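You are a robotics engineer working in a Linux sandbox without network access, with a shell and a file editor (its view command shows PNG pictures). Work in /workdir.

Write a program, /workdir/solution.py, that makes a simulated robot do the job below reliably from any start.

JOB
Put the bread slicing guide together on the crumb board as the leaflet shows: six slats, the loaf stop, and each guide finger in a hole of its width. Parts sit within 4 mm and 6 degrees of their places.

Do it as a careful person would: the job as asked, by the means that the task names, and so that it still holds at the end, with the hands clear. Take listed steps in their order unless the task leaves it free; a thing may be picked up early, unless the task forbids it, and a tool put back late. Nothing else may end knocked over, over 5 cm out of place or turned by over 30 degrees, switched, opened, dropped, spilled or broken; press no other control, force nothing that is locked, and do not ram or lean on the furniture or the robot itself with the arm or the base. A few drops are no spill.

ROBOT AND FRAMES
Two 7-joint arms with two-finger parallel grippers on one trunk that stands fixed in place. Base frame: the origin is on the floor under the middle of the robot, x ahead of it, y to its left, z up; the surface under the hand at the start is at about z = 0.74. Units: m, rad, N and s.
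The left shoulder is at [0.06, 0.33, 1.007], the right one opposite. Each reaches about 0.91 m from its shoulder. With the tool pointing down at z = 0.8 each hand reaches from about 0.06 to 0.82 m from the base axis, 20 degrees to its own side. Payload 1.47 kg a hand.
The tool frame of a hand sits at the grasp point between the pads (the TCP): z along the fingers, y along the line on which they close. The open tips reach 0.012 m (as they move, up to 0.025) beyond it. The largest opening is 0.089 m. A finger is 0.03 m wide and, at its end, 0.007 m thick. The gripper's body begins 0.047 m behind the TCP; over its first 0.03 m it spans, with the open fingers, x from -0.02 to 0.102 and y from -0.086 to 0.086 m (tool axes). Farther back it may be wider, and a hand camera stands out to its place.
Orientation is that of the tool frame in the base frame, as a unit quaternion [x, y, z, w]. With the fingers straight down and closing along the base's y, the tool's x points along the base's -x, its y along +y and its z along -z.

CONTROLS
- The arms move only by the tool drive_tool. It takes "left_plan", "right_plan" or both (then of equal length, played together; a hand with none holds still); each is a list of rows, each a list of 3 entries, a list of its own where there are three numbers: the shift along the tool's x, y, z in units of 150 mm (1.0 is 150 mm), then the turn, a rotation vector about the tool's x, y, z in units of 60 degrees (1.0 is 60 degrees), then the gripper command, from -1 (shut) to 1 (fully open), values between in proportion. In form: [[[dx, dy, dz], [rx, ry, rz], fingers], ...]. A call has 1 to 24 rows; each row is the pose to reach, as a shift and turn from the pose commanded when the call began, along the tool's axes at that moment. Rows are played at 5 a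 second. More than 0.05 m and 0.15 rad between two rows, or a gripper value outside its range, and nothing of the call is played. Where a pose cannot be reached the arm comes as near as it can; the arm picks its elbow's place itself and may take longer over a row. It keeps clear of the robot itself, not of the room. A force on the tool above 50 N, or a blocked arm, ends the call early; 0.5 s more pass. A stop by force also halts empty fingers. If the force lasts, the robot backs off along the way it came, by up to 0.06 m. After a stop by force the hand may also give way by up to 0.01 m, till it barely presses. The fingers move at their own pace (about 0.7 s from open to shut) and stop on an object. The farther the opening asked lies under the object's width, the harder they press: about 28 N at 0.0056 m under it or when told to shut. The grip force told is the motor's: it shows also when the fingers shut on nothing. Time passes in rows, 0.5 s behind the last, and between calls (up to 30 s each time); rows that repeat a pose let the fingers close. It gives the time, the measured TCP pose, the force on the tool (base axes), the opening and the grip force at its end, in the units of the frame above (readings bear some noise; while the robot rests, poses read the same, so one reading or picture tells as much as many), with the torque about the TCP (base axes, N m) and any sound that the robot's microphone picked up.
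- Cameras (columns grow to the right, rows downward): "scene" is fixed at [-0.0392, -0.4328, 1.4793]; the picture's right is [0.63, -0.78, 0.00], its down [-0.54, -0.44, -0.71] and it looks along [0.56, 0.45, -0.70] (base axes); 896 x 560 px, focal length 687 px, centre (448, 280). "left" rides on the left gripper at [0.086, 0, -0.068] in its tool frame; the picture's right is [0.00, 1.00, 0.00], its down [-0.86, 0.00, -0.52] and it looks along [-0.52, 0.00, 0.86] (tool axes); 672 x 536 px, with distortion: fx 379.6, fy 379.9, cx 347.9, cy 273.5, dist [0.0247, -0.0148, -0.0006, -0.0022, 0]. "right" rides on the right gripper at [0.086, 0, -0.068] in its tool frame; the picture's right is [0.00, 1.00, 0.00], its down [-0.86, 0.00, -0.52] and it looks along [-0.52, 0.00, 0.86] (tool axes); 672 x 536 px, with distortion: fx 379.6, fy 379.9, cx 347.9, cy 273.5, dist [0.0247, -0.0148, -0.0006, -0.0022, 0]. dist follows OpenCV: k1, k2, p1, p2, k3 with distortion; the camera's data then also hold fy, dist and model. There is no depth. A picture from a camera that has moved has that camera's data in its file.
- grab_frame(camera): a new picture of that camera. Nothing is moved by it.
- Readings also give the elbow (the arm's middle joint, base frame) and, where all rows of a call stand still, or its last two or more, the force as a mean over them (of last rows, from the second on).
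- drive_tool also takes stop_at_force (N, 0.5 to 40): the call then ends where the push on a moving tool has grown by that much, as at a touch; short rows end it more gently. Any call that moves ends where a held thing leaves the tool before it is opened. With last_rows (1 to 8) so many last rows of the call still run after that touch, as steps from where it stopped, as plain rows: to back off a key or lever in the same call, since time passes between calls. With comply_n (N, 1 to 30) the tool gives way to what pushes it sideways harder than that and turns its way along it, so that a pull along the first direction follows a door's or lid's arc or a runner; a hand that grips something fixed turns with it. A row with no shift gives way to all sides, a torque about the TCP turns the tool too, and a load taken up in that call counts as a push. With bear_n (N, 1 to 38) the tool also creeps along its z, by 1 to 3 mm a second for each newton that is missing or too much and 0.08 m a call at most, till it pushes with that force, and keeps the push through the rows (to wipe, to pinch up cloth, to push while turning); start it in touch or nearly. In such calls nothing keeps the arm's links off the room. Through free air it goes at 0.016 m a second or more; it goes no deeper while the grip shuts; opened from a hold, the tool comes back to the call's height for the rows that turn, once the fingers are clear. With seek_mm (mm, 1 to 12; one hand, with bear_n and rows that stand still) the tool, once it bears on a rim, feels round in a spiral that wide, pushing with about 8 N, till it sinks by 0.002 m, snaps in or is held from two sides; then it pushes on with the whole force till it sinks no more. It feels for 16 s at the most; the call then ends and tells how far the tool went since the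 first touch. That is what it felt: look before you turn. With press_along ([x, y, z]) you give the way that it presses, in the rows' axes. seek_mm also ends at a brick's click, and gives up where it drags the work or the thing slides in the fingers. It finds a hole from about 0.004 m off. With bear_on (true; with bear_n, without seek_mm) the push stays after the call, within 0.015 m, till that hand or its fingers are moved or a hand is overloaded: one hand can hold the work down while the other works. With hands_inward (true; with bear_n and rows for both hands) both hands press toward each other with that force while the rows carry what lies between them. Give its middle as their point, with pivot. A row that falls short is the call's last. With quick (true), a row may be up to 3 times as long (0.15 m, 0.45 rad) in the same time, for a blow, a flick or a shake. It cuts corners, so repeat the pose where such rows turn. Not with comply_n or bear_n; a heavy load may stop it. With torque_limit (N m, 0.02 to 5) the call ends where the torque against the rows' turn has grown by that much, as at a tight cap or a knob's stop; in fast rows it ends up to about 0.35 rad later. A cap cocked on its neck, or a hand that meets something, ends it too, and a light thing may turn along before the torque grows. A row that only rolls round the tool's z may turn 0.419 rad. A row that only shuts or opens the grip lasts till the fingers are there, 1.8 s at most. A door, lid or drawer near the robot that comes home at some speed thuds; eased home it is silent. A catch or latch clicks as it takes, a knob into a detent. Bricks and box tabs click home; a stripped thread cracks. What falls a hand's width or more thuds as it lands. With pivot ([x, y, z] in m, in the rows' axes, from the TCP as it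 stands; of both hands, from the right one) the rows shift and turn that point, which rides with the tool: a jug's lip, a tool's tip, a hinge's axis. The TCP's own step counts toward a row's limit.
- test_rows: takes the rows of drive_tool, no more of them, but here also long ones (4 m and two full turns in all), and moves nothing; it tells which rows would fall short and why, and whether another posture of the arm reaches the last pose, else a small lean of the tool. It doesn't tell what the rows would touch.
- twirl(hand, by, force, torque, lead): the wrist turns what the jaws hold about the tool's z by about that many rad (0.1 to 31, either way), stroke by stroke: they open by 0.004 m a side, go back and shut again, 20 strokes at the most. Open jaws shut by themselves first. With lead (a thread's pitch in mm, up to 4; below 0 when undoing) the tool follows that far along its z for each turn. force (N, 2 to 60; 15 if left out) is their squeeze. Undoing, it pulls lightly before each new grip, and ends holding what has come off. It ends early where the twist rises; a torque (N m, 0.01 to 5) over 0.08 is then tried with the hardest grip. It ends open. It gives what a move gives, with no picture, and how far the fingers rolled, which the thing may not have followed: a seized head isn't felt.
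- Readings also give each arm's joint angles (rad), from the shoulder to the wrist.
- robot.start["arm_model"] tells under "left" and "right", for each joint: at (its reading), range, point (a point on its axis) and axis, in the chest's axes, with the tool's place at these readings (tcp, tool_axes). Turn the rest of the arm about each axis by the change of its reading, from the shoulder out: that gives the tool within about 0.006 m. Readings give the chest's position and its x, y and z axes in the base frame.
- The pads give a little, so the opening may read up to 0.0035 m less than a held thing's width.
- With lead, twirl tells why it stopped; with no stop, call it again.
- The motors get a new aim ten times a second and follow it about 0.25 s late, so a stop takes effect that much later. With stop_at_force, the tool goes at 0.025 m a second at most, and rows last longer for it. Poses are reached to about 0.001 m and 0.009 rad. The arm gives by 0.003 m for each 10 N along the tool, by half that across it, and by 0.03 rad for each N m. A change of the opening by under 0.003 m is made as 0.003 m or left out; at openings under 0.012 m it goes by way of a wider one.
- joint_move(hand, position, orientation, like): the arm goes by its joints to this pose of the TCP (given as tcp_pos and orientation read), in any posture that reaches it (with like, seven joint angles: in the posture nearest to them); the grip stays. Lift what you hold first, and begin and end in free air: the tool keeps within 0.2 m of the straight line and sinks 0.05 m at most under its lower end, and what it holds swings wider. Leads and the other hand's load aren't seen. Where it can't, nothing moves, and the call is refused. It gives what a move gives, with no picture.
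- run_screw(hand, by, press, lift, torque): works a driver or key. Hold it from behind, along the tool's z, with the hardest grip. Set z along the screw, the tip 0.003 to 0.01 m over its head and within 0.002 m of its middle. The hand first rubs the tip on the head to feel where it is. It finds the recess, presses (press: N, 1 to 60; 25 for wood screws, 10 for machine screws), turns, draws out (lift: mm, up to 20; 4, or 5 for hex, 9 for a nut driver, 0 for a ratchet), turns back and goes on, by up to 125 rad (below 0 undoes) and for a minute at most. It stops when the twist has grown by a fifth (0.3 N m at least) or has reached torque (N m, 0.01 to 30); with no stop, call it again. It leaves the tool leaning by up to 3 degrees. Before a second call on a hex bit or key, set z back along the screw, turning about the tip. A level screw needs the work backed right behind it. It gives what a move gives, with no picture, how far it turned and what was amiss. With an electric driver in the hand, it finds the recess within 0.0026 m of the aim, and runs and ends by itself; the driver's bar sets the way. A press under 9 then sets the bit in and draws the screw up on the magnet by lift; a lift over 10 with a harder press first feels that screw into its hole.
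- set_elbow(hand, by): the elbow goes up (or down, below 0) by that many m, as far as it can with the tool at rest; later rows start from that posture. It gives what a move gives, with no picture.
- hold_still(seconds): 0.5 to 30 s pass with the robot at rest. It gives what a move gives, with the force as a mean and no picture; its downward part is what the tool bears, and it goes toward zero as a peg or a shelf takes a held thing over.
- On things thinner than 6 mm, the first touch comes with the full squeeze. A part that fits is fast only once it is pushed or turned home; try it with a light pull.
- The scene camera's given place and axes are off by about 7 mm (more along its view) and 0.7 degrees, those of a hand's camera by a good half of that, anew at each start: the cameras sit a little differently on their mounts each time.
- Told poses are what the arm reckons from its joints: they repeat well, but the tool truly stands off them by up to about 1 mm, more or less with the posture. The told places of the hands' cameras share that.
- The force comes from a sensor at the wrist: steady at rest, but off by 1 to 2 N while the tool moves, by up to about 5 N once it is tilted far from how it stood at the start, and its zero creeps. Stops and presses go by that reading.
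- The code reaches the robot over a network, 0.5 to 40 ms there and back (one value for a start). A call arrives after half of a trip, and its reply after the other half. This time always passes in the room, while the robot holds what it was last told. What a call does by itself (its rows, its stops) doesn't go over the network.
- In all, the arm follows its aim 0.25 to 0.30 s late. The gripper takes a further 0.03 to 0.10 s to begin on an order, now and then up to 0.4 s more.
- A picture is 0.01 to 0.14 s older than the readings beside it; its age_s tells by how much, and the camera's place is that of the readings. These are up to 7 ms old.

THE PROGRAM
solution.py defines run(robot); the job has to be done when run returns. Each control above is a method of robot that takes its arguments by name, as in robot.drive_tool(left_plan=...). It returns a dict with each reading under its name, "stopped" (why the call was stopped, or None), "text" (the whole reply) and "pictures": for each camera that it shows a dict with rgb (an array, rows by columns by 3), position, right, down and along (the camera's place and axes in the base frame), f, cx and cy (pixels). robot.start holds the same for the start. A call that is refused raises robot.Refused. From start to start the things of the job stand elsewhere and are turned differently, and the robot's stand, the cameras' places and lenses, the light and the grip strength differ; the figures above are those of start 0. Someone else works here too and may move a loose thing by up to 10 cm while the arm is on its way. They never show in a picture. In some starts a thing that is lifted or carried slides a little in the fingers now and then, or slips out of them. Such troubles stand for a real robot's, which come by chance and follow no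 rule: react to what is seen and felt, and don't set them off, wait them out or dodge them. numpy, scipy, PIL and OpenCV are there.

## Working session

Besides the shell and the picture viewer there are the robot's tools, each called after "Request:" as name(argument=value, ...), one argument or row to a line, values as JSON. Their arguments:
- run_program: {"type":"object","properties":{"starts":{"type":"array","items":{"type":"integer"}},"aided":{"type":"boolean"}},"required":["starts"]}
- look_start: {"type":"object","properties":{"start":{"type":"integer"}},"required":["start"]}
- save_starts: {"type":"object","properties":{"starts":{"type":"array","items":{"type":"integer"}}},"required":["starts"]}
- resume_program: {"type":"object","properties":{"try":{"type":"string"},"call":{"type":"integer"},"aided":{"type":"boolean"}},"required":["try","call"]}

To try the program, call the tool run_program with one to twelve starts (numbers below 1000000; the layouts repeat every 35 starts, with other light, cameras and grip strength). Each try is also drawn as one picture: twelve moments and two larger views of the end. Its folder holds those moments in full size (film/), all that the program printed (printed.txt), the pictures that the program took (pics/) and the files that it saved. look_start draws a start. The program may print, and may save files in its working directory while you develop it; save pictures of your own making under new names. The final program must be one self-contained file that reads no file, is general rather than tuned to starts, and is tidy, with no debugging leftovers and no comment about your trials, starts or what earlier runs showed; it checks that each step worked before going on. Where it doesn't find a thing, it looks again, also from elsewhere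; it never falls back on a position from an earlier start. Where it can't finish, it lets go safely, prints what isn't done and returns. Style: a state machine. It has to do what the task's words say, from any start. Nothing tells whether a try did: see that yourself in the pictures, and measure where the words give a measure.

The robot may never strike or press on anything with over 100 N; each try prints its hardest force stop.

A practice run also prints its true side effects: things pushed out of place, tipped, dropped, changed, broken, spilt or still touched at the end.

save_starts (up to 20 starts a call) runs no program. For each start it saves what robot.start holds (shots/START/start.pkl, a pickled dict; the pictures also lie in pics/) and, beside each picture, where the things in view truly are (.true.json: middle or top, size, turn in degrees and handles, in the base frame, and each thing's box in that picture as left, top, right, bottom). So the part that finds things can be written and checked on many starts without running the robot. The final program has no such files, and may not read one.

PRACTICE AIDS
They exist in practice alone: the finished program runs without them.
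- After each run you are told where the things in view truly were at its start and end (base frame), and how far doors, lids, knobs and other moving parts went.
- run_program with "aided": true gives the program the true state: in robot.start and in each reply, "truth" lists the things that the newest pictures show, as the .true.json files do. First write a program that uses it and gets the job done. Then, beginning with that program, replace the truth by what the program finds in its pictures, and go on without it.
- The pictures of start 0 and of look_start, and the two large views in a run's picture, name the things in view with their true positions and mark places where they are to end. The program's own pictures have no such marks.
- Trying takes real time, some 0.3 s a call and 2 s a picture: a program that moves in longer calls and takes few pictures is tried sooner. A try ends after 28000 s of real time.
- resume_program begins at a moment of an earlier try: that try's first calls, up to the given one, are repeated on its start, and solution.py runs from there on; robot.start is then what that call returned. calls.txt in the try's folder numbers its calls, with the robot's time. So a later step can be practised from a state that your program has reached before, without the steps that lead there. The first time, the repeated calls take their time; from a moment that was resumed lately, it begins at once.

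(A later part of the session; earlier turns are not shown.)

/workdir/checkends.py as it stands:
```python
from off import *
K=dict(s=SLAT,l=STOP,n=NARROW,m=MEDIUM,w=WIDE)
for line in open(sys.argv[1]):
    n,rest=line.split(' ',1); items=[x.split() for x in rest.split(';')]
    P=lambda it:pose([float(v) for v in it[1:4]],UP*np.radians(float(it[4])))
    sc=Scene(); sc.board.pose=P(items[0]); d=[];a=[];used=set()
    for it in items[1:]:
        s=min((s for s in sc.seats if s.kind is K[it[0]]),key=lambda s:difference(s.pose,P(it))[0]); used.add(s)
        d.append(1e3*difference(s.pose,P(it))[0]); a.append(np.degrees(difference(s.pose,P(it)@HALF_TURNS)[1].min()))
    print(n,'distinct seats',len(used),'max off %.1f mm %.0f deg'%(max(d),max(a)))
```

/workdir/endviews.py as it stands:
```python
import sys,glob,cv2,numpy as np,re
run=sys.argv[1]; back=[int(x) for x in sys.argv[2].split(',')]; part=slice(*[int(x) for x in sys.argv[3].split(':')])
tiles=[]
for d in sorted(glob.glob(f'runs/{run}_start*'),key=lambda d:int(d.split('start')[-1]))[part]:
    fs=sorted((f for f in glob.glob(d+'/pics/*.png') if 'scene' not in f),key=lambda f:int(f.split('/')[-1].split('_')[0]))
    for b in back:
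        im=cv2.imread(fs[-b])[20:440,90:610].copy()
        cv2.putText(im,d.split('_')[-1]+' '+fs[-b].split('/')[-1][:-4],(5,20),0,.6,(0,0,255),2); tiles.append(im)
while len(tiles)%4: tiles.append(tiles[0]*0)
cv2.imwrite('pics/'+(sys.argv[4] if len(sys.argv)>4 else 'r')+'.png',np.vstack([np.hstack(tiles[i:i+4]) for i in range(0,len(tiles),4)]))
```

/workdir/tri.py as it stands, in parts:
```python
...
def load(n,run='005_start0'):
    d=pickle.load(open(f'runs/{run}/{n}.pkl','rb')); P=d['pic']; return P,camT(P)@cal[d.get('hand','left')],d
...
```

Request:
run_program(
  starts=[265,267,268,269,272,270,271,273,276,277,279,280],
)

```text
start 265: the program ran to its end; ended at 1316 s after 918 calls; force stops 0; side effects: none; picture: runs/033_start265/film.png
truly, at the start (base frame, m): crumb board middle [0.595, 0.059, 0.756], turned -91.0 degrees; board slat middle [0.481, 0.45, 0.746], turned 4.0 degrees; board slat middle [0.442, -0.164, 0.746], turned 31.0 degrees; board slat middle [0.585, 0.353, 0.746], turned -16.0 degrees; board slat middle [0.533, -0.302, 0.746], turned -90.0 degrees; board slat middle [0.445, 0.121, 0.746], turned -27.0 degrees; board slat middle [0.792, -0.179, 0.746], turned 162.0 degrees; loaf stop middle [0.76, 0.127, 0.78], turned 0.0 degrees; narrow guide finger middle [0.712, -0.229, 0.798], turned -92.0 degrees; narrow guide finger middle [0.657, -0.167, 0.798], turned -92.0 degrees; medium guide finger middle [0.713, -0.169, 0.798], turned -92.0 degrees; medium guide finger middle [0.71, -0.289, 0.798], turned -92.0 degrees; wide guide finger middle [0.654, -0.287, 0.798], turned -92.0 degrees; wide guide finger middle [0.656, -0.227, 0.798], turned -92.0 degrees; narrow guide finger middle [0.65, 0.252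, 0.798], turned -92.0 degrees; narrow guide finger middle [0.706, 0.249, 0.798], turned -92.0 degrees
truly, at the end (base frame, m): crumb board middle [0.595, 0.059, 0.756], turned -91.0 degrees; board slat middle [0.595, 0.03, 0.766], turned 89.0 degrees; board slat middle [0.594, -0.009, 0.766], turned 89.0 degrees; board slat middle [0.596, 0.108, 0.766], turned -91.0 degrees; board slat middle [0.596, 0.069, 0.766], turned -91.0 degrees; board slat middle [0.597, 0.147, 0.766], turned 89.0 degrees; board slat middle [0.594, -0.047, 0.766], turned 89.0 degrees; loaf stop middle [0.598, 0.178, 0.79], turned 89.0 degrees; narrow guide finger middle [0.517, 0.161, 0.803], turned 90.0 degrees; narrow guide finger middle [0.516, 0.145, 0.802], turned -91.0 degrees; medium guide finger middle [0.517, 0.127, 0.802], turned 89.0 degrees; medium guide finger middle [0.516, 0.105, 0.802], turned -91.0 degrees; wide guide finger middle [0.515, 0.049, 0.802], turned -91.0 degrees; wide guide finger middle [0.516, 0.078, 0.802], turned -91.0 degrees; narrow guide finger middle [0.676, 0.143, 0.802], turned -91.0 degrees; narrow guide finger middle [0.677, 0.159, 0.802], turned 89.0 degrees
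The slicing guide is put together.

start 267: the program ran to its end; ended at 1439 s after 1002 calls; force stops 0; side effects: none; picture: runs/033_start267/film.png
truly, at the start (base frame, m): crumb board middle [0.534, -0.074, 0.756], turned -94.0 degrees; board slat middle [0.355, -0.073, 0.746], turned 17.0 degrees; board slat middle [0.359, -0.276, 0.746], turned -166.0 degrees; board slat middle [0.397, 0.229, 0.746], turned -153.0 degrees; board slat middle [0.457, -0.357, 0.746], turned -176.0 degrees; board slat middle [0.734, 0.302, 0.746], turned -108.0 degrees; board slat middle [0.604, -0.35, 0.746], turned 0.0 degrees; loaf stop middle [0.691, -0.12, 0.78], turned -27.0 degrees; narrow guide finger middle [0.714, -0.329, 0.798], turned -92.0 degrees; narrow guide finger middle [0.66, -0.268, 0.798], turned -92.0 degrees; medium guide finger middle [0.716, -0.269, 0.798], turned -92.0 degrees; medium guide finger middle [0.712, -0.389, 0.798], turned -92.0 degrees; wide guide finger middle [0.656, -0.387, 0.798], turned -92.0 degrees; wide guide finger middle [0.658, -0.327, 0.798], turned -92.0 degrees; narrow guide finger middle [0.555, 0.151, 0.798], turned -93.0 degrees; narrow guide finger middle [0.611, 0.147, 0.798], turned -93.0 degrees
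truly, at the end (base frame, m): crumb board middle [0.535, -0.074, 0.756], turned -94.0 degrees; board slat middle [0.541, 0.014, 0.766], turned 86.0 degrees; board slat middle [0.533, -0.103, 0.766], turned -94.0 degrees; board slat middle [0.528, -0.18, 0.766], turned -94.0 degrees; board slat middle [0.53, -0.141, 0.766], turned 86.0 degrees; board slat middle [0.538, -0.025, 0.766], turned -94.0 degrees; board slat middle [0.536, -0.064, 0.766], turned -94.0 degrees; loaf stop middle [0.543, 0.045, 0.79], turned 86.0 degrees; narrow guide finger middle [0.62, 0.006, 0.802], turned 86.0 degrees; narrow guide finger middle [0.461, 0.032, 0.802], turned -94.0 degrees; medium guide finger middle [0.459, -0.003, 0.802], turned 86.0 degrees; medium guide finger middle [0.617, -0.035, 0.802], turned -94.0 degrees; wide guide finger middle [0.616, -0.061, 0.802], turned -94.0 degrees; wide guide finger middle [0.614, -0.091, 0.802], turned -94.0 degrees; narrow guide finger middle [0.621, 0.022, 0.802], turned -94.0 degrees; narrow guide finger middle [0.46, 0.017, 0.802], turned -94.0 degrees
approach: the slat is not where it was
The slicing guide is put together.

start 268: the program ran to its end; ended at 1504 s after 1037 calls; force stops 0; side effects: none; picture: runs/033_start268/film.png
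truly, at the start (base frame, m): crumb board middle [0.527, -0.022, 0.756], turned -95.0 degrees; board slat middle [0.356, 0.021, 0.746], turned -150.0 degrees; board slat middle [0.387, -0.26, 0.746], turned 160.0 degrees; board slat middle [0.728, 0.236, 0.746], turned 6.0 degrees; board slat middle [0.453, -0.277, 0.746], turned -2.0 degrees; board slat middle [0.41, 0.361, 0.746], turned -165.0 degrees; board slat middle [0.504, -0.286, 0.746], turned -1.0 degrees; loaf stop middle [0.678, -0.025, 0.78], turned 1.0 degrees; narrow guide finger middle [0.62, -0.317, 0.798], turned -83.0 degrees; narrow guide finger middle [0.557, -0.264, 0.798], turned -83.0 degrees; medium guide finger middle [0.612, -0.257, 0.798], turned -83.0 degrees; medium guide finger middle [0.628, -0.376, 0.798], turned -83.0 degrees; wide guide finger middle [0.572, -0.383, 0.798], turned -83.0 degrees; wide guide finger middle [0.565, -0.324, 0.798], turned -83.0 degrees; narrow guide finger middle [0.583, 0.258, 0.798], turned -98.0 degrees; narrow guide finger middle [0.638, 0.25, 0.798], turned -98.0 degrees
truly, at the end (base frame, m): crumb board middle [0.527, -0.022, 0.756], turned -95.0 degrees; board slat middle [0.527, -0.013, 0.766], turned 85.0 degrees; board slat middle [0.518, -0.129, 0.766], turned 85.0 degrees; board slat middle [0.531, 0.027, 0.766], turned -95.0 degrees; board slat middle [0.525, -0.051, 0.766], turned 85.0 degrees; board slat middle [0.535, 0.066, 0.766], turned 85.0 degrees; board slat middle [0.52, -0.09, 0.766], turned 85.0 degrees; loaf stop middle [0.538, 0.097, 0.79], turned -95.0 degrees; narrow guide finger middle [0.456, 0.085, 0.802], turned -95.0 degrees; narrow guide finger middle [0.454, 0.069, 0.802], turned -95.0 degrees; medium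 guide finger middle [0.612, 0.036, 0.802], turned 85.0 degrees; medium guide finger middle [0.451, 0.028, 0.802], turned 85.0 degrees; wide guide finger middle [0.606, -0.041, 0.802], turned -95.0 degrees; wide guide finger middle [0.608, -0.012, 0.802], turned 85.0 degrees; narrow guide finger middle [0.614, 0.056, 0.802], turned 85.0 degrees; narrow guide finger middle [0.615, 0.071, 0.802], turned 85.0 degrees
carry: the left hand did not get there: stopped in row 11 (left hand): the held thing left the tool; the commanded pose is now the measured one
The slicing guide is put together.

start 269: the program ran to its end; ended at 1373 s after 966 calls; force stops 0; side effects: none; picture: runs/033_start269/film.png
truly, at the start (base frame, m): crumb board middle [0.5, 0.123, 0.756], turned -169.0 degrees; board slat middle [0.372, 0.362, 0.746], turned 27.0 degrees; board slat middle [0.692, -0.282, 0.746], turned 132.0 degrees; board slat middle [0.768, 0.512, 0.746], turned -82.0 degrees; board slat middle [0.45, -0.127, 0.746], turned -4.0 degrees; board slat middle [0.5, 0.418, 0.746], turned -176.0 degrees; board slat middle [0.513, -0.097, 0.746], turned -4.0 degrees; loaf stop middle [0.722, 0.106, 0.78], turned -16.0 degrees; narrow guide finger middle [0.638, -0.121, 0.798], turned -98.0 degrees; narrow guide finger middle [0.591, -0.053, 0.798], turned -98.0 degrees; medium guide finger middle [0.646, -0.062, 0.798], turned -98.0 degrees; medium guide finger middle [0.629, -0.18, 0.798], turned -98.0 degrees; wide guide finger middle [0.573, -0.172, 0.798], turned -98.0 degrees; wide guide finger middle [0.582, -0.113, 0.798], turned -98.0 degrees; narrow guide finger middle [0.606, 0.309, 0.798], turned -75.0 degrees; narrow guide finger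 middle [0.66, 0.323, 0.798], turned -75.0 degrees
truly, at the end (base frame, m): crumb board middle [0.5, 0.123, 0.756], turned -169.0 degrees; board slat middle [0.471, 0.118, 0.766], turned 11.0 degrees; board slat middle [0.548, 0.133, 0.766], turned 11.0 degrees; board slat middle [0.395, 0.103, 0.766], turned -169.0 degrees; board slat middle [0.51, 0.125, 0.766], turned 11.0 degrees; board slat middle [0.434, 0.11, 0.766], turned 11.0 degrees; board slat middle [0.586, 0.14, 0.766], turned -169.0 degrees; loaf stop middle [0.617, 0.147, 0.79], turned -169.0 degrees; narrow guide finger middle [0.599, 0.061, 0.802], turned -169.0 degrees; narrow guide finger middle [0.615, 0.064, 0.802], turned 11.0 degrees; medium guide finger middle [0.558, 0.053, 0.802], turned 11.0 degrees; medium guide finger middle [0.58, 0.058, 0.802], turned 11.0 degrees; wide guide finger middle [0.533, 0.048, 0.802], turned -169.0 degrees; wide guide finger middle [0.504, 0.042, 0.802], turned 11.0 degrees; narrow guide finger middle [0.583, 0.222, 0.802], turned -169.0 degrees; narrow guide finger middle [0.568, 0.218, 0.802], turned 11.0 degrees
grip: the narrow guide finger has left the hand
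The slicing guide is put together.

start 272: the program ran to its end; ended at 1531 s after 1080 calls; force stops 0; side effects: none; picture: runs/033_start272/film.png
truly, at the start (base frame, m): crumb board middle [0.595, 0.053, 0.756], turned -122.0 degrees; board slat middle [0.472, 0.42, 0.746], turned 171.0 degrees; board slat middle [0.499, -0.343, 0.746], turned -172.0 degrees; board slat middle [0.544, 0.353, 0.746], turned 2.0 degrees; board slat middle [0.555, -0.198, 0.746], turned 3.0 degrees; board slat middle [0.596, 0.318, 0.746], turned -1.0 degrees; board slat middle [0.636, -0.268, 0.746], turned 10.0 degrees; loaf stop middle [0.778, -0.024, 0.78], turned -2.0 degrees; narrow guide finger middle [0.786, -0.223, 0.798], turned -89.0 degrees; narrow guide finger middle [0.729, -0.164, 0.798], turned -89.0 degrees; medium guide finger middle [0.785, -0.163, 0.798], turned -89.0 degrees; medium guide finger middle [0.788, -0.283, 0.798], turned -89.0 degrees; wide guide finger middle [0.732, -0.284, 0.798], turned -89.0 degrees; wide guide finger middle [0.73, -0.224, 0.798], turned -89.0 degrees; narrow guide finger middle [0.655, 0.276, 0.798], turned -94.0 degrees; narrow guide finger middle [0.711, 0.272, 0.798], turned -94.0 degrees
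truly, at the end (base frame, m): crumb board middle [0.595, 0.053, 0.756], turned -122.0 degrees; board slat middle [0.58, 0.028, 0.766], turned -122.0 degrees; board slat middle [0.601, 0.062, 0.766], turned 58.0 degrees; board slat middle [0.621, 0.094, 0.766], turned 58.0 degrees; board slat middle [0.539, -0.038, 0.766], turned -122.0 degrees; board slat middle [0.642, 0.128, 0.766], turned 58.0 degrees; board slat middle [0.559, -0.005, 0.766], turned -122.0 degrees; loaf stop middle [0.658, 0.154, 0.79], turned 58.0 degrees; narrow guide finger middle [0.58, 0.181, 0.803], turned -122.0 degrees; narrow guide finger middle [0.572, 0.167, 0.802], turned -122.0 degrees; medium guide finger middle [0.562, 0.151, 0.802], turned -122.0 degrees; medium guide finger middle [0.551, 0.133, 0.802], turned -122.0 degrees; wide guide finger middle [0.657, 0.0, 0.802], turned -122.0 degrees; wide guide finger middle [0.521, 0.085, 0.802], turned -122.0 degrees; narrow guide finger middle [0.708, 0.083, 0.802], turned -122.0 degrees; narrow guide finger middle [0.716, 0.097, 0.802], turned -122.0 degrees
The slicing guide is put together.

start 270: the program ran to its end; ended at 1348 s after 963 calls; force stops 0; side effects: none; picture: runs/033_start270/film.png
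truly, at the start (base frame, m): crumb board middle [0.538, 0.04, 0.756], turned 150.0 degrees; board slat middle [0.48, 0.245, 0.746], turned 102.0 degrees; board slat middle [0.444, -0.25, 0.746], turned -4.0 degrees; board slat middle [0.479, 0.431, 0.746], turned -22.0 degrees; board slat middle [0.492, -0.236, 0.746], turned 1.0 degrees; board slat middle [0.579, 0.352, 0.746], turned -178.0 degrees; board slat middle [0.584, -0.208, 0.746], turned 35.0 degrees; loaf stop middle [0.755, 0.002, 0.78], turned -8.0 degrees; narrow guide finger middle [0.735, -0.256, 0.798], turned -94.0 degrees; narrow guide finger middle [0.683, -0.192, 0.798], turned -94.0 degrees; medium guide finger middle [0.739, -0.196, 0.798], turned -94.0 degrees; medium guide finger middle [0.731, -0.316, 0.798], turned -94.0 degrees; wide guide finger middle [0.675, -0.312, 0.798], turned -94.0 degrees; wide guide finger middle [0.679, -0.252, 0.798], turned -94.0 degrees; narrow guide finger middle [0.647, 0.24, 0.798], turned -95.0 degrees; narrow guide finger middle [0.703, 0.235, 0.798], turned -95.0 degrees
truly, at the end (base frame, m): crumb board middle [0.538, 0.04, 0.756], turned 150.0 degrees; board slat middle [0.614, -0.004, 0.766], turned 150.0 degrees; board slat middle [0.547, 0.035, 0.766], turned 150.0 degrees; board slat middle [0.513, 0.055, 0.766], turned 150.0 degrees; board slat middle [0.446, 0.094, 0.766], turned -30.0 degrees; board slat middle [0.479, 0.074, 0.766], turned -30.0 degrees; board slat middle [0.58, 0.016, 0.766], turned -30.0 degrees; loaf stop middle [0.641, -0.019, 0.79], turned -30.0 degrees; narrow guide finger middle [0.585, -0.08, 0.802], turned -30.0 degrees; narrow guide finger middle [0.571, -0.072, 0.802], turned 150.0 degrees; medium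 guide finger middle [0.555, -0.062, 0.802], turned -30.0 degrees; medium guide finger middle [0.536, -0.051, 0.802], turned -30.0 degrees; wide guide finger middle [0.488, -0.023, 0.802], turned -30.0 degrees; wide guide finger middle [0.513, -0.038, 0.802], turned -30.0 degrees; narrow guide finger middle [0.652, 0.067, 0.802], turned -30.0 degrees; narrow guide finger middle [0.665, 0.059, 0.802], turned -30.0 degrees
The slicing guide is put together.

start 271: the program ran to its end; ended at 1541 s after 1052 calls; force stops 0; side effects: none; picture: runs/033_start271/film.png
truly, at the start (base frame, m): crumb board middle [0.593, -0.034, 0.756], turned -30.0 degrees; board slat middle [0.486, 0.208, 0.746], turned -151.0 degrees; board slat middle [0.47, -0.287, 0.746], turned -173.0 degrees; board slat middle [0.573, 0.219, 0.746], turned 171.0 degrees; board slat middle [0.536, -0.306, 0.746], turned 17.0 degrees; board slat middle [0.84, 0.275, 0.746], turned 43.0 degrees; board slat middle [0.737, -0.501, 0.746], turned -54.0 degrees; loaf stop middle [0.783, 0.041, 0.78], turned -3.0 degrees; narrow guide finger middle [0.692, -0.303, 0.798], turned -65.0 degrees; narrow guide finger middle [0.616, -0.272, 0.798], turned -65.0 degrees; medium guide finger middle [0.666, -0.248, 0.798], turned -65.0 degrees; medium guide finger middle [0.717, -0.357, 0.798], turned -65.0 degrees; wide guide finger middle [0.667, -0.381, 0.798], turned -65.0 degrees; wide guide finger middle [0.641, -0.326, 0.798], turned -65.0 degrees; narrow guide finger middle [0.686, 0.165, 0.798], turned -88.0 degrees; narrow guide finger middle [0.742, 0.168, 0.798], turned -88.0 degrees
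truly, at the end (base frame, m): crumb board middle [0.593, -0.034, 0.756], turned -30.0 degrees; board slat middle [0.551, -0.01, 0.766], turned 150.0 degrees; board slat middle [0.618, -0.049, 0.766], turned -30.0 degrees; board slat middle [0.517, 0.01, 0.766], turned 150.0 degrees; board slat middle [0.651, -0.068, 0.766], turned -30.0 degrees; board slat middle [0.585, -0.029, 0.766], turned -30.0 degrees; board slat middle [0.686, -0.088, 0.766], turned -30.0 degrees; loaf stop middle [0.49, 0.026, 0.79], turned 150.0 degrees; narrow guide finger middle [0.479, -0.06, 0.802], turned -30.0 degrees; narrow guide finger middle [0.546, 0.086, 0.802], turned -30.0 degrees; medium guide finger middle [0.576, 0.069, 0.802], turned -30.0 degrees; medium guide finger middle [0.514, -0.081, 0.802], turned -30.0 degrees; wide guide finger middle [0.563, -0.109, 0.802], turned -30.0 degrees; wide guide finger middle [0.537, -0.094, 0.802], turned 150.0 degrees; narrow guide finger middle [0.56, 0.078, 0.802], turned -30.0 degrees; narrow guide finger middle [0.465, -0.052, 0.802], turned -30.0 degrees
carry: the right hand did not get there: stopped in row 5 (right hand): the held thing left the tool; the commanded pose is now the measured one
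carry: the left hand did not get there: stopped in row 3 (left hand): the held thing left the tool; the commanded pose is now the measured one
The slicing guide is put together.

start 273: the program ran to its end; ended at 1299 s after 900 calls; force stops 0; side effects: none; picture: runs/033_start273/film.png
truly, at the start (base frame, m): crumb board middle [0.549, 0.048, 0.756], turned 88.0 degrees; board slat middle [0.464, 0.363, 0.746], turned 20.0 degrees; board slat middle [0.582, -0.367, 0.746], turned 67.0 degrees; board slat middle [0.76, 0.303, 0.746], turned 165.0 degrees; board slat middle [0.436, -0.206, 0.746], turned -25.0 degrees; board slat middle [0.627, 0.499, 0.746], turned 139.0 degrees; board slat middle [0.623, -0.246, 0.746], turned -175.0 degrees; loaf stop middle [0.717, -0.005, 0.78], turned -23.0 degrees; narrow guide finger middle [0.754, -0.209, 0.798], turned -93.0 degrees; narrow guide finger middle [0.701, -0.147, 0.798], turned -93.0 degrees; medium guide finger middle [0.757, -0.149, 0.798], turned -93.0 degrees; medium guide finger middle [0.752, -0.269, 0.798], turned -93.0 degrees; wide guide finger middle [0.696, -0.266, 0.798], turned -93.0 degrees; wide guide finger middle [0.699, -0.207, 0.798], turned -93.0 degrees; narrow guide finger middle [0.637, 0.265, 0.798], turned -90.0 degrees; narrow guide finger middle [0.693, 0.265, 0.798], turned -90.0 degrees
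truly, at the end (base frame, m): crumb board middle [0.549, 0.048, 0.756], turned 88.0 degrees; board slat middle [0.545, -0.04, 0.766], turned -92.0 degrees; board slat middle [0.546, -0.001, 0.766], turned -92.0 degrees; board slat middle [0.553, 0.155, 0.766], turned 88.0 degrees; board slat middle [0.552, 0.116, 0.766], turned -92.0 degrees; board slat middle [0.548, 0.037, 0.766], turned 88.0 degrees; board slat middle [0.55, 0.077, 0.766], turned 88.0 degrees; loaf stop middle [0.544, -0.071, 0.79], turned 87.0 degrees; narrow guide finger middle [0.625, -0.057, 0.802], turned -92.0 degrees; narrow guide finger middle [0.625, -0.04, 0.802], turned -92.0 degrees; medium guide finger middle [0.626, -0.022, 0.802], turned -92.0 degrees; medium guide finger middle [0.627, 0.0, 0.802], turned -92.0 degrees; wide guide finger middle [0.469, 0.063, 0.802], turned 88.0 degrees; wide guide finger middle [0.468, 0.033, 0.802], turned 88.0 degrees; narrow guide finger middle [0.465, -0.034, 0.802], turned 88.0 degrees; narrow guide finger middle [0.465, -0.05, 0.802], turned -92.0 degrees
The slicing guide is put together.

start 276: the program ran to its end; ended at 1467 s after 1035 calls; force stops 0; side effects: none; picture: runs/033_start276/film.png
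truly, at the start (base frame, m): crumb board middle [0.459, -0.008, 0.756], turned -99.0 degrees; board slat middle [0.428, 0.305, 0.746], turned 5.0 degrees; board slat middle [0.379, -0.272, 0.746], turned 29.0 degrees; board slat middle [0.5, 0.417, 0.746], turned -100.0 degrees; board slat middle [0.578, -0.27, 0.746], turned -22.0 degrees; board slat middle [0.692, 0.233, 0.746], turned 7.0 degrees; board slat middle [0.485, -0.298, 0.746], turned 24.0 degrees; loaf stop middle [0.678, -0.019, 0.78], turned -3.0 degrees; narrow guide finger middle [0.719, -0.264, 0.798], turned -86.0 degrees; narrow guide finger middle [0.659, -0.209, 0.798], turned -86.0 degrees; medium guide finger middle [0.715, -0.205, 0.798], turned -86.0 degrees; medium guide finger middle [0.724, -0.324, 0.798], turned -86.0 degrees; wide guide finger middle [0.668, -0.328, 0.798], turned -86.0 degrees; wide guide finger middle [0.663, -0.269, 0.798], turned -86.0 degrees; narrow guide finger middle [0.547, 0.217, 0.798], turned -100.0 degrees; narrow guide finger middle [0.602, 0.207, 0.798], turned -100.0 degrees
truly, at the end (base frame, m): crumb board middle [0.459, -0.008, 0.756], turned -99.0 degrees; board slat middle [0.449, -0.075, 0.766], turned -99.0 degrees; board slat middle [0.461, 0.002, 0.766], turned 81.0 degrees; board slat middle [0.473, 0.079, 0.766], turned -99.0 degrees; board slat middle [0.455, -0.036, 0.766], turned 81.0 degrees; board slat middle [0.467, 0.041, 0.766], turned 81.0 degrees; board slat middle [0.444, -0.114, 0.766], turned -99.0 degrees; loaf stop middle [0.478, 0.11, 0.79], turned 81.0 degrees; narrow guide finger middle [0.396, 0.104, 0.803], turned -99.0 degrees; narrow guide finger middle [0.554, 0.08, 0.802], turned -99.0 degrees; medium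 guide finger middle [0.39, 0.069, 0.802], turned 81.0 degrees; medium guide finger middle [0.545, 0.024, 0.802], turned -99.0 degrees; wide guide finger middle [0.378, -0.007, 0.802], turned -99.0 degrees; wide guide finger middle [0.383, 0.022, 0.802], turned -99.0 degrees; narrow guide finger middle [0.551, 0.064, 0.802], turned -99.0 degrees; narrow guide finger middle [0.393, 0.089, 0.802], turned 81.0 degrees
approach: the slat is not where it was
The slicing guide is put together.

start 277: the program ran to its end; ended at 1712 s after 1171 calls; force stops 0; side effects: none; picture: runs/033_start277/film.png
truly, at the start (base frame, m): crumb board middle [0.512, -0.057, 0.756], turned -91.0 degrees; board slat middle [0.315, 0.129, 0.746], turned -142.0 degrees; board slat middle [0.475, -0.309, 0.746], turned 171.0 degrees; board slat middle [0.411, 0.242, 0.746], turned -1.0 degrees; board slat middle [0.381, -0.28, 0.746], turned 28.0 degrees; board slat middle [0.461, 0.237, 0.746], turned -8.0 degrees; board slat middle [0.413, -0.491, 0.746], turned -88.0 degrees; loaf stop middle [0.665, -0.056, 0.78], turned 4.0 degrees; narrow guide finger middle [0.605, -0.327, 0.798], turned -101.0 degrees; narrow guide finger middle [0.562, -0.257, 0.798], turned -101.0 degrees; medium guide finger middle [0.616, -0.268, 0.798], turned -101.0 degrees; medium guide finger middle [0.593, -0.386, 0.798], turned -101.0 degrees; wide guide finger middle [0.538, -0.375, 0.798], turned -101.0 degrees; wide guide finger middle [0.55, -0.316, 0.798], turned -101.0 degrees; narrow guide finger middle [0.547, 0.169, 0.798], turned -82.0 degrees; narrow guide finger middle [0.602, 0.176, 0.798], turned -82.0 degrees
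truly, at the end (base frame, m): crumb board middle [0.512, -0.057, 0.756], turned -91.0 degrees; board slat middle [0.51, -0.164, 0.766], turned -92.0 degrees; board slat middle [0.513, -0.047, 0.766], turned -91.0 degrees; board slat middle [0.512, -0.086, 0.766], turned -91.0 degrees; board slat middle [0.515, 0.031, 0.766], turned 89.0 degrees; board slat middle [0.511, -0.125, 0.766], turned 89.0 degrees; board slat middle [0.514, -0.008, 0.766], turned -91.0 degrees; loaf stop middle [0.516, 0.062, 0.79], turned 89.0 degrees; narrow guide finger middle [0.435, 0.045, 0.802], turned -91.0 degrees; narrow guide finger middle [0.595, 0.026, 0.802], turned -91.0 degrees; medium guide finger middle [0.594, 0.007, 0.802], turned 89.0 degrees; medium guide finger middle [0.434, -0.012, 0.802], turned -91.0 degrees; wide guide finger middle [0.433, -0.037, 0.802], turned 89.0 degrees; wide guide finger middle [0.432, -0.067, 0.802], turned 89.0 degrees; narrow guide finger middle [0.434, 0.03, 0.802], turned -91.0 degrees; narrow guide finger middle [0.594, 0.042, 0.802], turned 89.0 degrees
carry: the right hand did not get there: stopped in row 5 (right hand): the held thing left the tool; the commanded pose is now the measured one
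carry: the left hand did not get there: stopped in row 14 (left hand): the held thing left the tool; the commanded pose is now the measured one
The slicing guide is put together.

start 279: the program ran to its end; ended at 1274 s after 890 calls; force stops 0; side effects: none; picture: runs/033_start279/film.png
truly, at the start (base frame, m): crumb board middle [0.574, -0.055, 0.756], turned 83.0 degrees; board slat middle [0.408, 0.226, 0.746], turned 3.0 degrees; board slat middle [0.464, -0.325, 0.746], turned 35.0 degrees; board slat middle [0.414, 0.014, 0.746], turned -2.0 degrees; board slat middle [0.552, -0.332, 0.746], turned -7.0 degrees; board slat middle [0.54, 0.238, 0.746], turned -28.0 degrees; board slat middle [0.66, -0.45, 0.746], turned 81.0 degrees; loaf stop middle [0.747, -0.056, 0.78], turned -37.0 degrees; narrow guide finger middle [0.708, -0.313, 0.798], turned -84.0 degrees; narrow guide finger middle [0.646, -0.259, 0.798], turned -84.0 degrees; medium guide finger middle [0.702, -0.254, 0.798], turned -84.0 degrees; medium guide finger middle [0.714, -0.373, 0.798], turned -84.0 degrees; wide guide finger middle [0.659, -0.379, 0.798], turned -84.0 degrees; wide guide finger middle [0.653, -0.319, 0.798], turned -84.0 degrees; narrow guide finger middle [0.648, 0.173, 0.798], turned -116.0 degrees; narrow guide finger middle [0.699, 0.149, 0.798], turned -116.0 degrees
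truly, at the end (base frame, m): crumb board middle [0.574, -0.055, 0.756], turned 83.0 degrees; board slat middle [0.573, -0.066, 0.766], turned 83.0 degrees; board slat middle [0.584, 0.012, 0.766], turned 83.0 degrees; board slat middle [0.579, -0.027, 0.766], turned 83.0 degrees; board slat middle [0.563, -0.143, 0.766], turned -98.0 degrees; board slat middle [0.589, 0.051, 0.766], turned 82.0 degrees; board slat middle [0.568, -0.104, 0.766], turned 83.0 degrees; loaf stop middle [0.559, -0.173, 0.79], turned 82.0 degrees; narrow guide finger middle [0.642, -0.15, 0.802], turned -98.0 degrees; narrow guide finger middle [0.64, -0.166, 0.802], turned 83.0 degrees; medium guide finger middle [0.648, -0.109, 0.802], turned -97.0 degrees; medium guide finger middle [0.645, -0.131, 0.802], turned -98.0 degrees; wide guide finger middle [0.652, -0.084, 0.802], turned -97.0 degrees; wide guide finger middle [0.655, -0.054, 0.802], turned 83.0 degrees; narrow guide finger middle [0.484, -0.129, 0.802], turned -97.0 degrees; narrow guide finger middle [0.482, -0.145, 0.802], turned 83.0 degrees
The slicing guide is put together.

start 280: the program ran to its end; ended at 1454 s after 1016 calls; force stops 0; side effects: none; picture: runs/033_start280/film.png
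truly, at the start (base frame, m): crumb board middle [0.409, -0.019, 0.756], turned -4.0 degrees; board slat middle [0.317, 0.205, 0.746], turned 33.0 degrees; board slat middle [0.422, -0.262, 0.746], turned 132.0 degrees; board slat middle [0.419, 0.29, 0.746], turned -4.0 degrees; board slat middle [0.734, -0.168, 0.746], turned 158.0 degrees; board slat middle [0.467, 0.173, 0.746], turned 78.0 degrees; board slat middle [0.301, -0.211, 0.746], turned -9.0 degrees; loaf stop middle [0.639, 0.064, 0.78], turned -11.0 degrees; narrow guide finger middle [0.589, -0.232, 0.798], turned -89.0 degrees; narrow guide finger middle [0.532, -0.173, 0.798], turned -89.0 degrees; medium guide finger middle [0.588, -0.172, 0.798], turned -89.0 degrees; medium guide finger middle [0.591, -0.292, 0.798], turned -89.0 degrees; wide guide finger middle [0.535, -0.293, 0.798], turned -89.0 degrees; wide guide finger middle [0.533, -0.233, 0.798], turned -89.0 degrees; narrow guide finger middle [0.484, 0.278, 0.798], turned -92.0 degrees; narrow guide finger middle [0.54, 0.277, 0.798], turned -92.0 degrees
truly, at the end (base frame, m): crumb board middle [0.409, -0.019, 0.756], turned -5.0 degrees; board slat middle [0.476, -0.024, 0.766], turned 175.0 degrees; board slat middle [0.321, -0.012, 0.766], turned -5.0 degrees; board slat middle [0.438, -0.021, 0.766], turned 176.0 degrees; board slat middle [0.515, -0.027, 0.766], turned 175.0 degrees; board slat middle [0.36, -0.015, 0.766], turned 176.0 degrees; board slat middle [0.399, -0.018, 0.766], turned 175.0 degrees; loaf stop middle [0.29, -0.009, 0.79], turned 175.0 degrees; narrow guide finger middle [0.33, 0.067, 0.802], turned -5.0 degrees; narrow guide finger middle [0.314, 0.069, 0.802], turned 175.0 degrees; medium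 guide finger middle [0.372, 0.064, 0.802], turned 175.0 degrees; medium guide finger middle [0.337, -0.093, 0.802], turned -4.0 degrees; wide guide finger middle [0.427, 0.06, 0.802], turned 175.0 degrees; wide guide finger middle [0.397, 0.063, 0.802], turned 176.0 degrees; narrow guide finger middle [0.302, -0.09, 0.802], turned -5.0 degrees; narrow guide finger middle [0.318, -0.092, 0.802], turned 175.0 degrees
carry: the left hand did not get there: stopped in row 8 (left hand): the held thing left the tool; the commanded pose is now the measured one
The slicing guide is put together.
```

```bash
cd /workdir && cat > ends033.txt <<'EOF'
265 b .595 .059 .756 -91;s .595 .03 .766 89;s .594 -.009 .766 89;s .596 .108 .766 -91;s .596 .069 .766 -91;s .597 .147 .766 89;s .594 -.047 .766 89;l .598 .178 .79 89;n .517 .161 .803 90;n .516 .145 .802 -91;m .517 .127 .802 89;m .516 .105 .802 -91;w .515 .049 .802 -91;w .516 .078 .802 -91;n .676 .143 .802 -91;n .677 .159 .802 89
267 b .535 -.074 .756 -94;s .541 .014 .766 86;s .533 -.103 .766 -94;s .528 -.18 .766 -94;s .53 -.141 .766 86;s .538 -.025 .766 -94;s .536 -.064 .766 -94;l .543 .045 .79 86;n .62 .006 .802 86;n .461 .032 .802 -94;m .459 -.003 .802 86;m .617 -.035 .802 -94;w .616 -.061 .802 -94;w .614 -.091 .802 -94;n .621 .022 .802 -94;n .46 .017 .802 -94
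268 b .527 -.022 .756 -95;s .527 -.013 .766 85;s .518 -.129 .766 85;s .531 .027 .766 -95;s .525 -.051 .766 85;s .535 .066 .766 85;s .52 -.09 .766 85;l .538 .097 .79 -95;n .456 .085 .802 -95;n .454 .069 .802 -95;m .612 .036 .802 85;m .451 .028 .802 85;w .606 -.041 .802 -95;w .608 -.012 .802 85;n .614 .056 .802 85;n .615 .071 .802 85
269 b .5 .123 .756 -169;s .471 .118 .766 11;s .548 .133 .766 11;s .395 .103 .766 -169;s .51 .125 .766 11;s .434 .11 .766 11;s .586 .14 .766 -169;l .617 .147 .79 -169;n .599 .061 .802 -169;n .615 .064 .802 11;m .558 .053 .802 11;m .58 .058 .802 11;w .533 .048 .802 -169;w .504 .042 .802 11;n .583 .222 .802 -169;n .568 .218 .802 11
272 b .595 .053 .756 -122;s .58 .028 .766 -122;s .601 .062 .766 58;s .621 .094 .766 58;s .539 -.038 .766 -122;s .642 .128 .766 58;s .559 -.005 .766 -122;l .658 .154 .79 58;n .58 .181 .803 -122;n .572 .167 .802 -122;m .562 .151 .802 -122;m .551 .133 .802 -122;w .657 0 .802 -122;w .521 .085 .802 -122;n .708 .083 .802 -122;n .716 .097 .802 -122
270 b .538 .04 .756 150;s .614 -.004 .766 150;s .547 .035 .766 150;s .513 .055 .766 150;s .446 .094 .766 -30;s .479 .074 .766 -30;s .58 .016 .766 -30;l .641 -.019 .79 -30;n .585 -.08 .802 -30;n .571 -.072 .802 150;m .555 -.062 .802 -30;m .536 -.051 .802 -30;w .488 -.023 .802 -30;w .513 -.038 .802 -30;n .652 .067 .802 -30;n .665 .059 .802 -30
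271 b .593 -.034 .756 -30;s .551 -.01 .766 150;s .618 -.049 .766 -30;s .517 .01 .766 150;s .651 -.068 .766 -30;s .585 -.029 .766 -30;s .686 -.088 .766 -30;l .49 .026 .79 150;n .479 -.06 .802 -30;n .546 .086 .802 -30;m .576 .069 .802 -30;m .514 -.081 .802 -30;w .563 -.109 .802 -30;w .537 -.094 .802 150;n .56 .078 .802 -30;n .465 -.052 .802 -30
273 b .549 .048 .756 88;s .545 -.04 .766 -92;s .546 -.001 .766 -92;s .553 .155 .766 88;s .552 .116 .766 -92;s .548 .037 .766 88;s .55 .077 .766 88;l .544 -.071 .79 87;n .625 -.057 .802 -92;n .625 -.04 .802 -92;m .626 -.022 .802 -92;m .627 0 .802 -92;w .469 .063 .802 88;w .468 .033 .802 88;n .465 -.034 .802 88;n .465 -.05 .802 -92
276 b .459 -.008 .756 -99;s .449 -.075 .766 -99;s .461 .002 .766 81;s .473 .079 .766 -99;s .455 -.036 .766 81;s .467 .041 .766 81;s .444 -.114 .766 -99;l .478 .11 .79 81;n .396 .104 .803 -99;n .554 .08 .802 -99;m .39 .069 .802 81;m .545 .024 .802 -99;w .378 -.007 .802 -99;w .383 .022 .802 -99;n .551 .064 .802 -99;n .393 .089 .802 81
277 b .512 -.057 .756 -91;s .51 -.164 .766 -92;s .513 -.047 .766 -91;s .512 -.086 .766 -91;s .515 .031 .766 89;s .511 -.125 .766 89;s .514 -.008 .766 -91;l .516 .062 .79 89;n .435 .045 .802 -91;n .595 .026 .802 -91;m .594 .007 .802 89;m .434 -.012 .802 -91;w .433 -.037 .802 89;w .432 -.067 .802 89;n .434 .03 .802 -91;n .594 .042 .802 89
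279 b .574 -.055 .756 83;s .573 -.066 .766 83;s .584 .012 .766 83;s .579 -.027 .766 83;s .563 -.143 .766 -98;s .589 .051 .766 82;s .568 -.104 .766 83;l .559 -.173 .79 82;n .642 -.15 .802 -98;n .64 -.166 .802 83;m .648 -.109 .802 -97;m .645 -.131 .802 -98;w .652 -.084 .802 -97;w .655 -.054 .802 83;n .484 -.129 .802 -97;n .482 -.145 .802 83
280 b .409 -.019 .756 -5;s .476 -.024 .766 175;s .321 -.012 .766 -5;s .438 -.021 .766 176;s .515 -.027 .766 175;s .36 -.015 .766 176;s .399 -.018 .766 175;l .29 -.009 .79 175;n .33 .067 .802 -5;n .314 .069 .802 175;m .372 .064 .802 175;m .337 -.093 .802 -4;w .427 .06 .802 175;w .397 .063 .802 176;n .302 -.09 .802 -5;n .318 -.092 .802 175
EOF
python checkends.py ends033.txt; python endviews.py 033 1,4 0:6 e1; python endviews.py 033 1,4 6:12 e2
cat > retries.py <<'EOF'
import glob,json,sys,numpy as np
tot=0;tries=0
for d in sorted(sum((glob.glob(f'runs/{r}_start*') for r in sys.argv[1:]),[])):
    fs=sorted((f for f in glob.glob(d+'/pics/*.json') if 'scene' not in f and 'true' not in f),key=lambda f:int(f.split('/')[-1].split('_')[0]))
    P=[(f.split('_')[-1],np.array(json.load(open(f))['position'])) for f in fs]
    rep=[i for i in range(2,len(P)) if P[i][1][2]<0.96 and any(P[i][0]==P[j][0] and np.linalg.norm(P[i][1]-P[j][1])<0.012 and all(P[k][1][2]>P[i][1][2]+0.02 and np.linalg.norm((P[k][1]-P[i][1])[:2])<0.115 for k in range(j+1,i)) for j in (i-2,i-3))]
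    print(d,len(rep),[int(fs[i].split('/')[-1].split('_')[0]) for i in rep]); tot+=len(rep); tries+=bool(rep)
print(tot,tries)
EOF
python retries.py 031; python retries.py 032 033
```

```text
265 distinct seats 15 max off 1.3 mm 1 deg
267 distinct seats 15 max off 1.4 mm 0 deg
268 distinct seats 15 max off 1.3 mm 0 deg
269 distinct seats 15 max off 1.6 mm 0 deg
272 distinct seats 15 max off 1.0 mm 0 deg
270 distinct seats 15 max off 0.8 mm 0 deg
271 distinct seats 15 max off 1.1 mm 0 deg
273 distinct seats 15 max off 1.5 mm 1 deg
276 distinct seats 15 max off 1.8 mm 0 deg
277 distinct seats 15 max off 1.9 mm 1 deg
279 distinct seats 15 max off 2.0 mm 1 deg
280 distinct seats 15 max off 1.8 mm 1 deg
runs/031_start215 0 []
runs/031_start237 0 []
runs/031_start246 0 []
runs/031_start3 3 [108, 159, 243]
3 1
runs/032_start247 2 [147, 404]
runs/032_start248 0 []
runs/032_start249 2 [179, 188]
runs/032_start252 1 [109]
runs/032_start253 7 [106, 119, 213, 225, 236, 358, 370]
runs/032_start255 0 []
runs/032_start257 3 [108, 285, 296]
runs/032_start258 1 [409]
runs/032_start260 0 []
runs/032_start261 0 []
runs/032_start262 3 [188, 235, 434]
runs/032_start263 0 []
runs/033_start265 2 [191, 239]
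runs/033_start267 2 [470, 630]
runs/033_start268 1 [143]
runs/033_start269 0 []
runs/033_start270 4 [815, 858, 902, 957]
runs/033_start271 0 []
runs/033_start272 5 [261, 308, 637, 805, 816]
runs/033_start273 0 []
runs/033_start276 4 [111, 163, 651, 662]
runs/033_start277 4 [104, 192, 204, 329]
runs/033_start279 0 []
runs/033_start280 3 [398, 410, 647]
44 15
```

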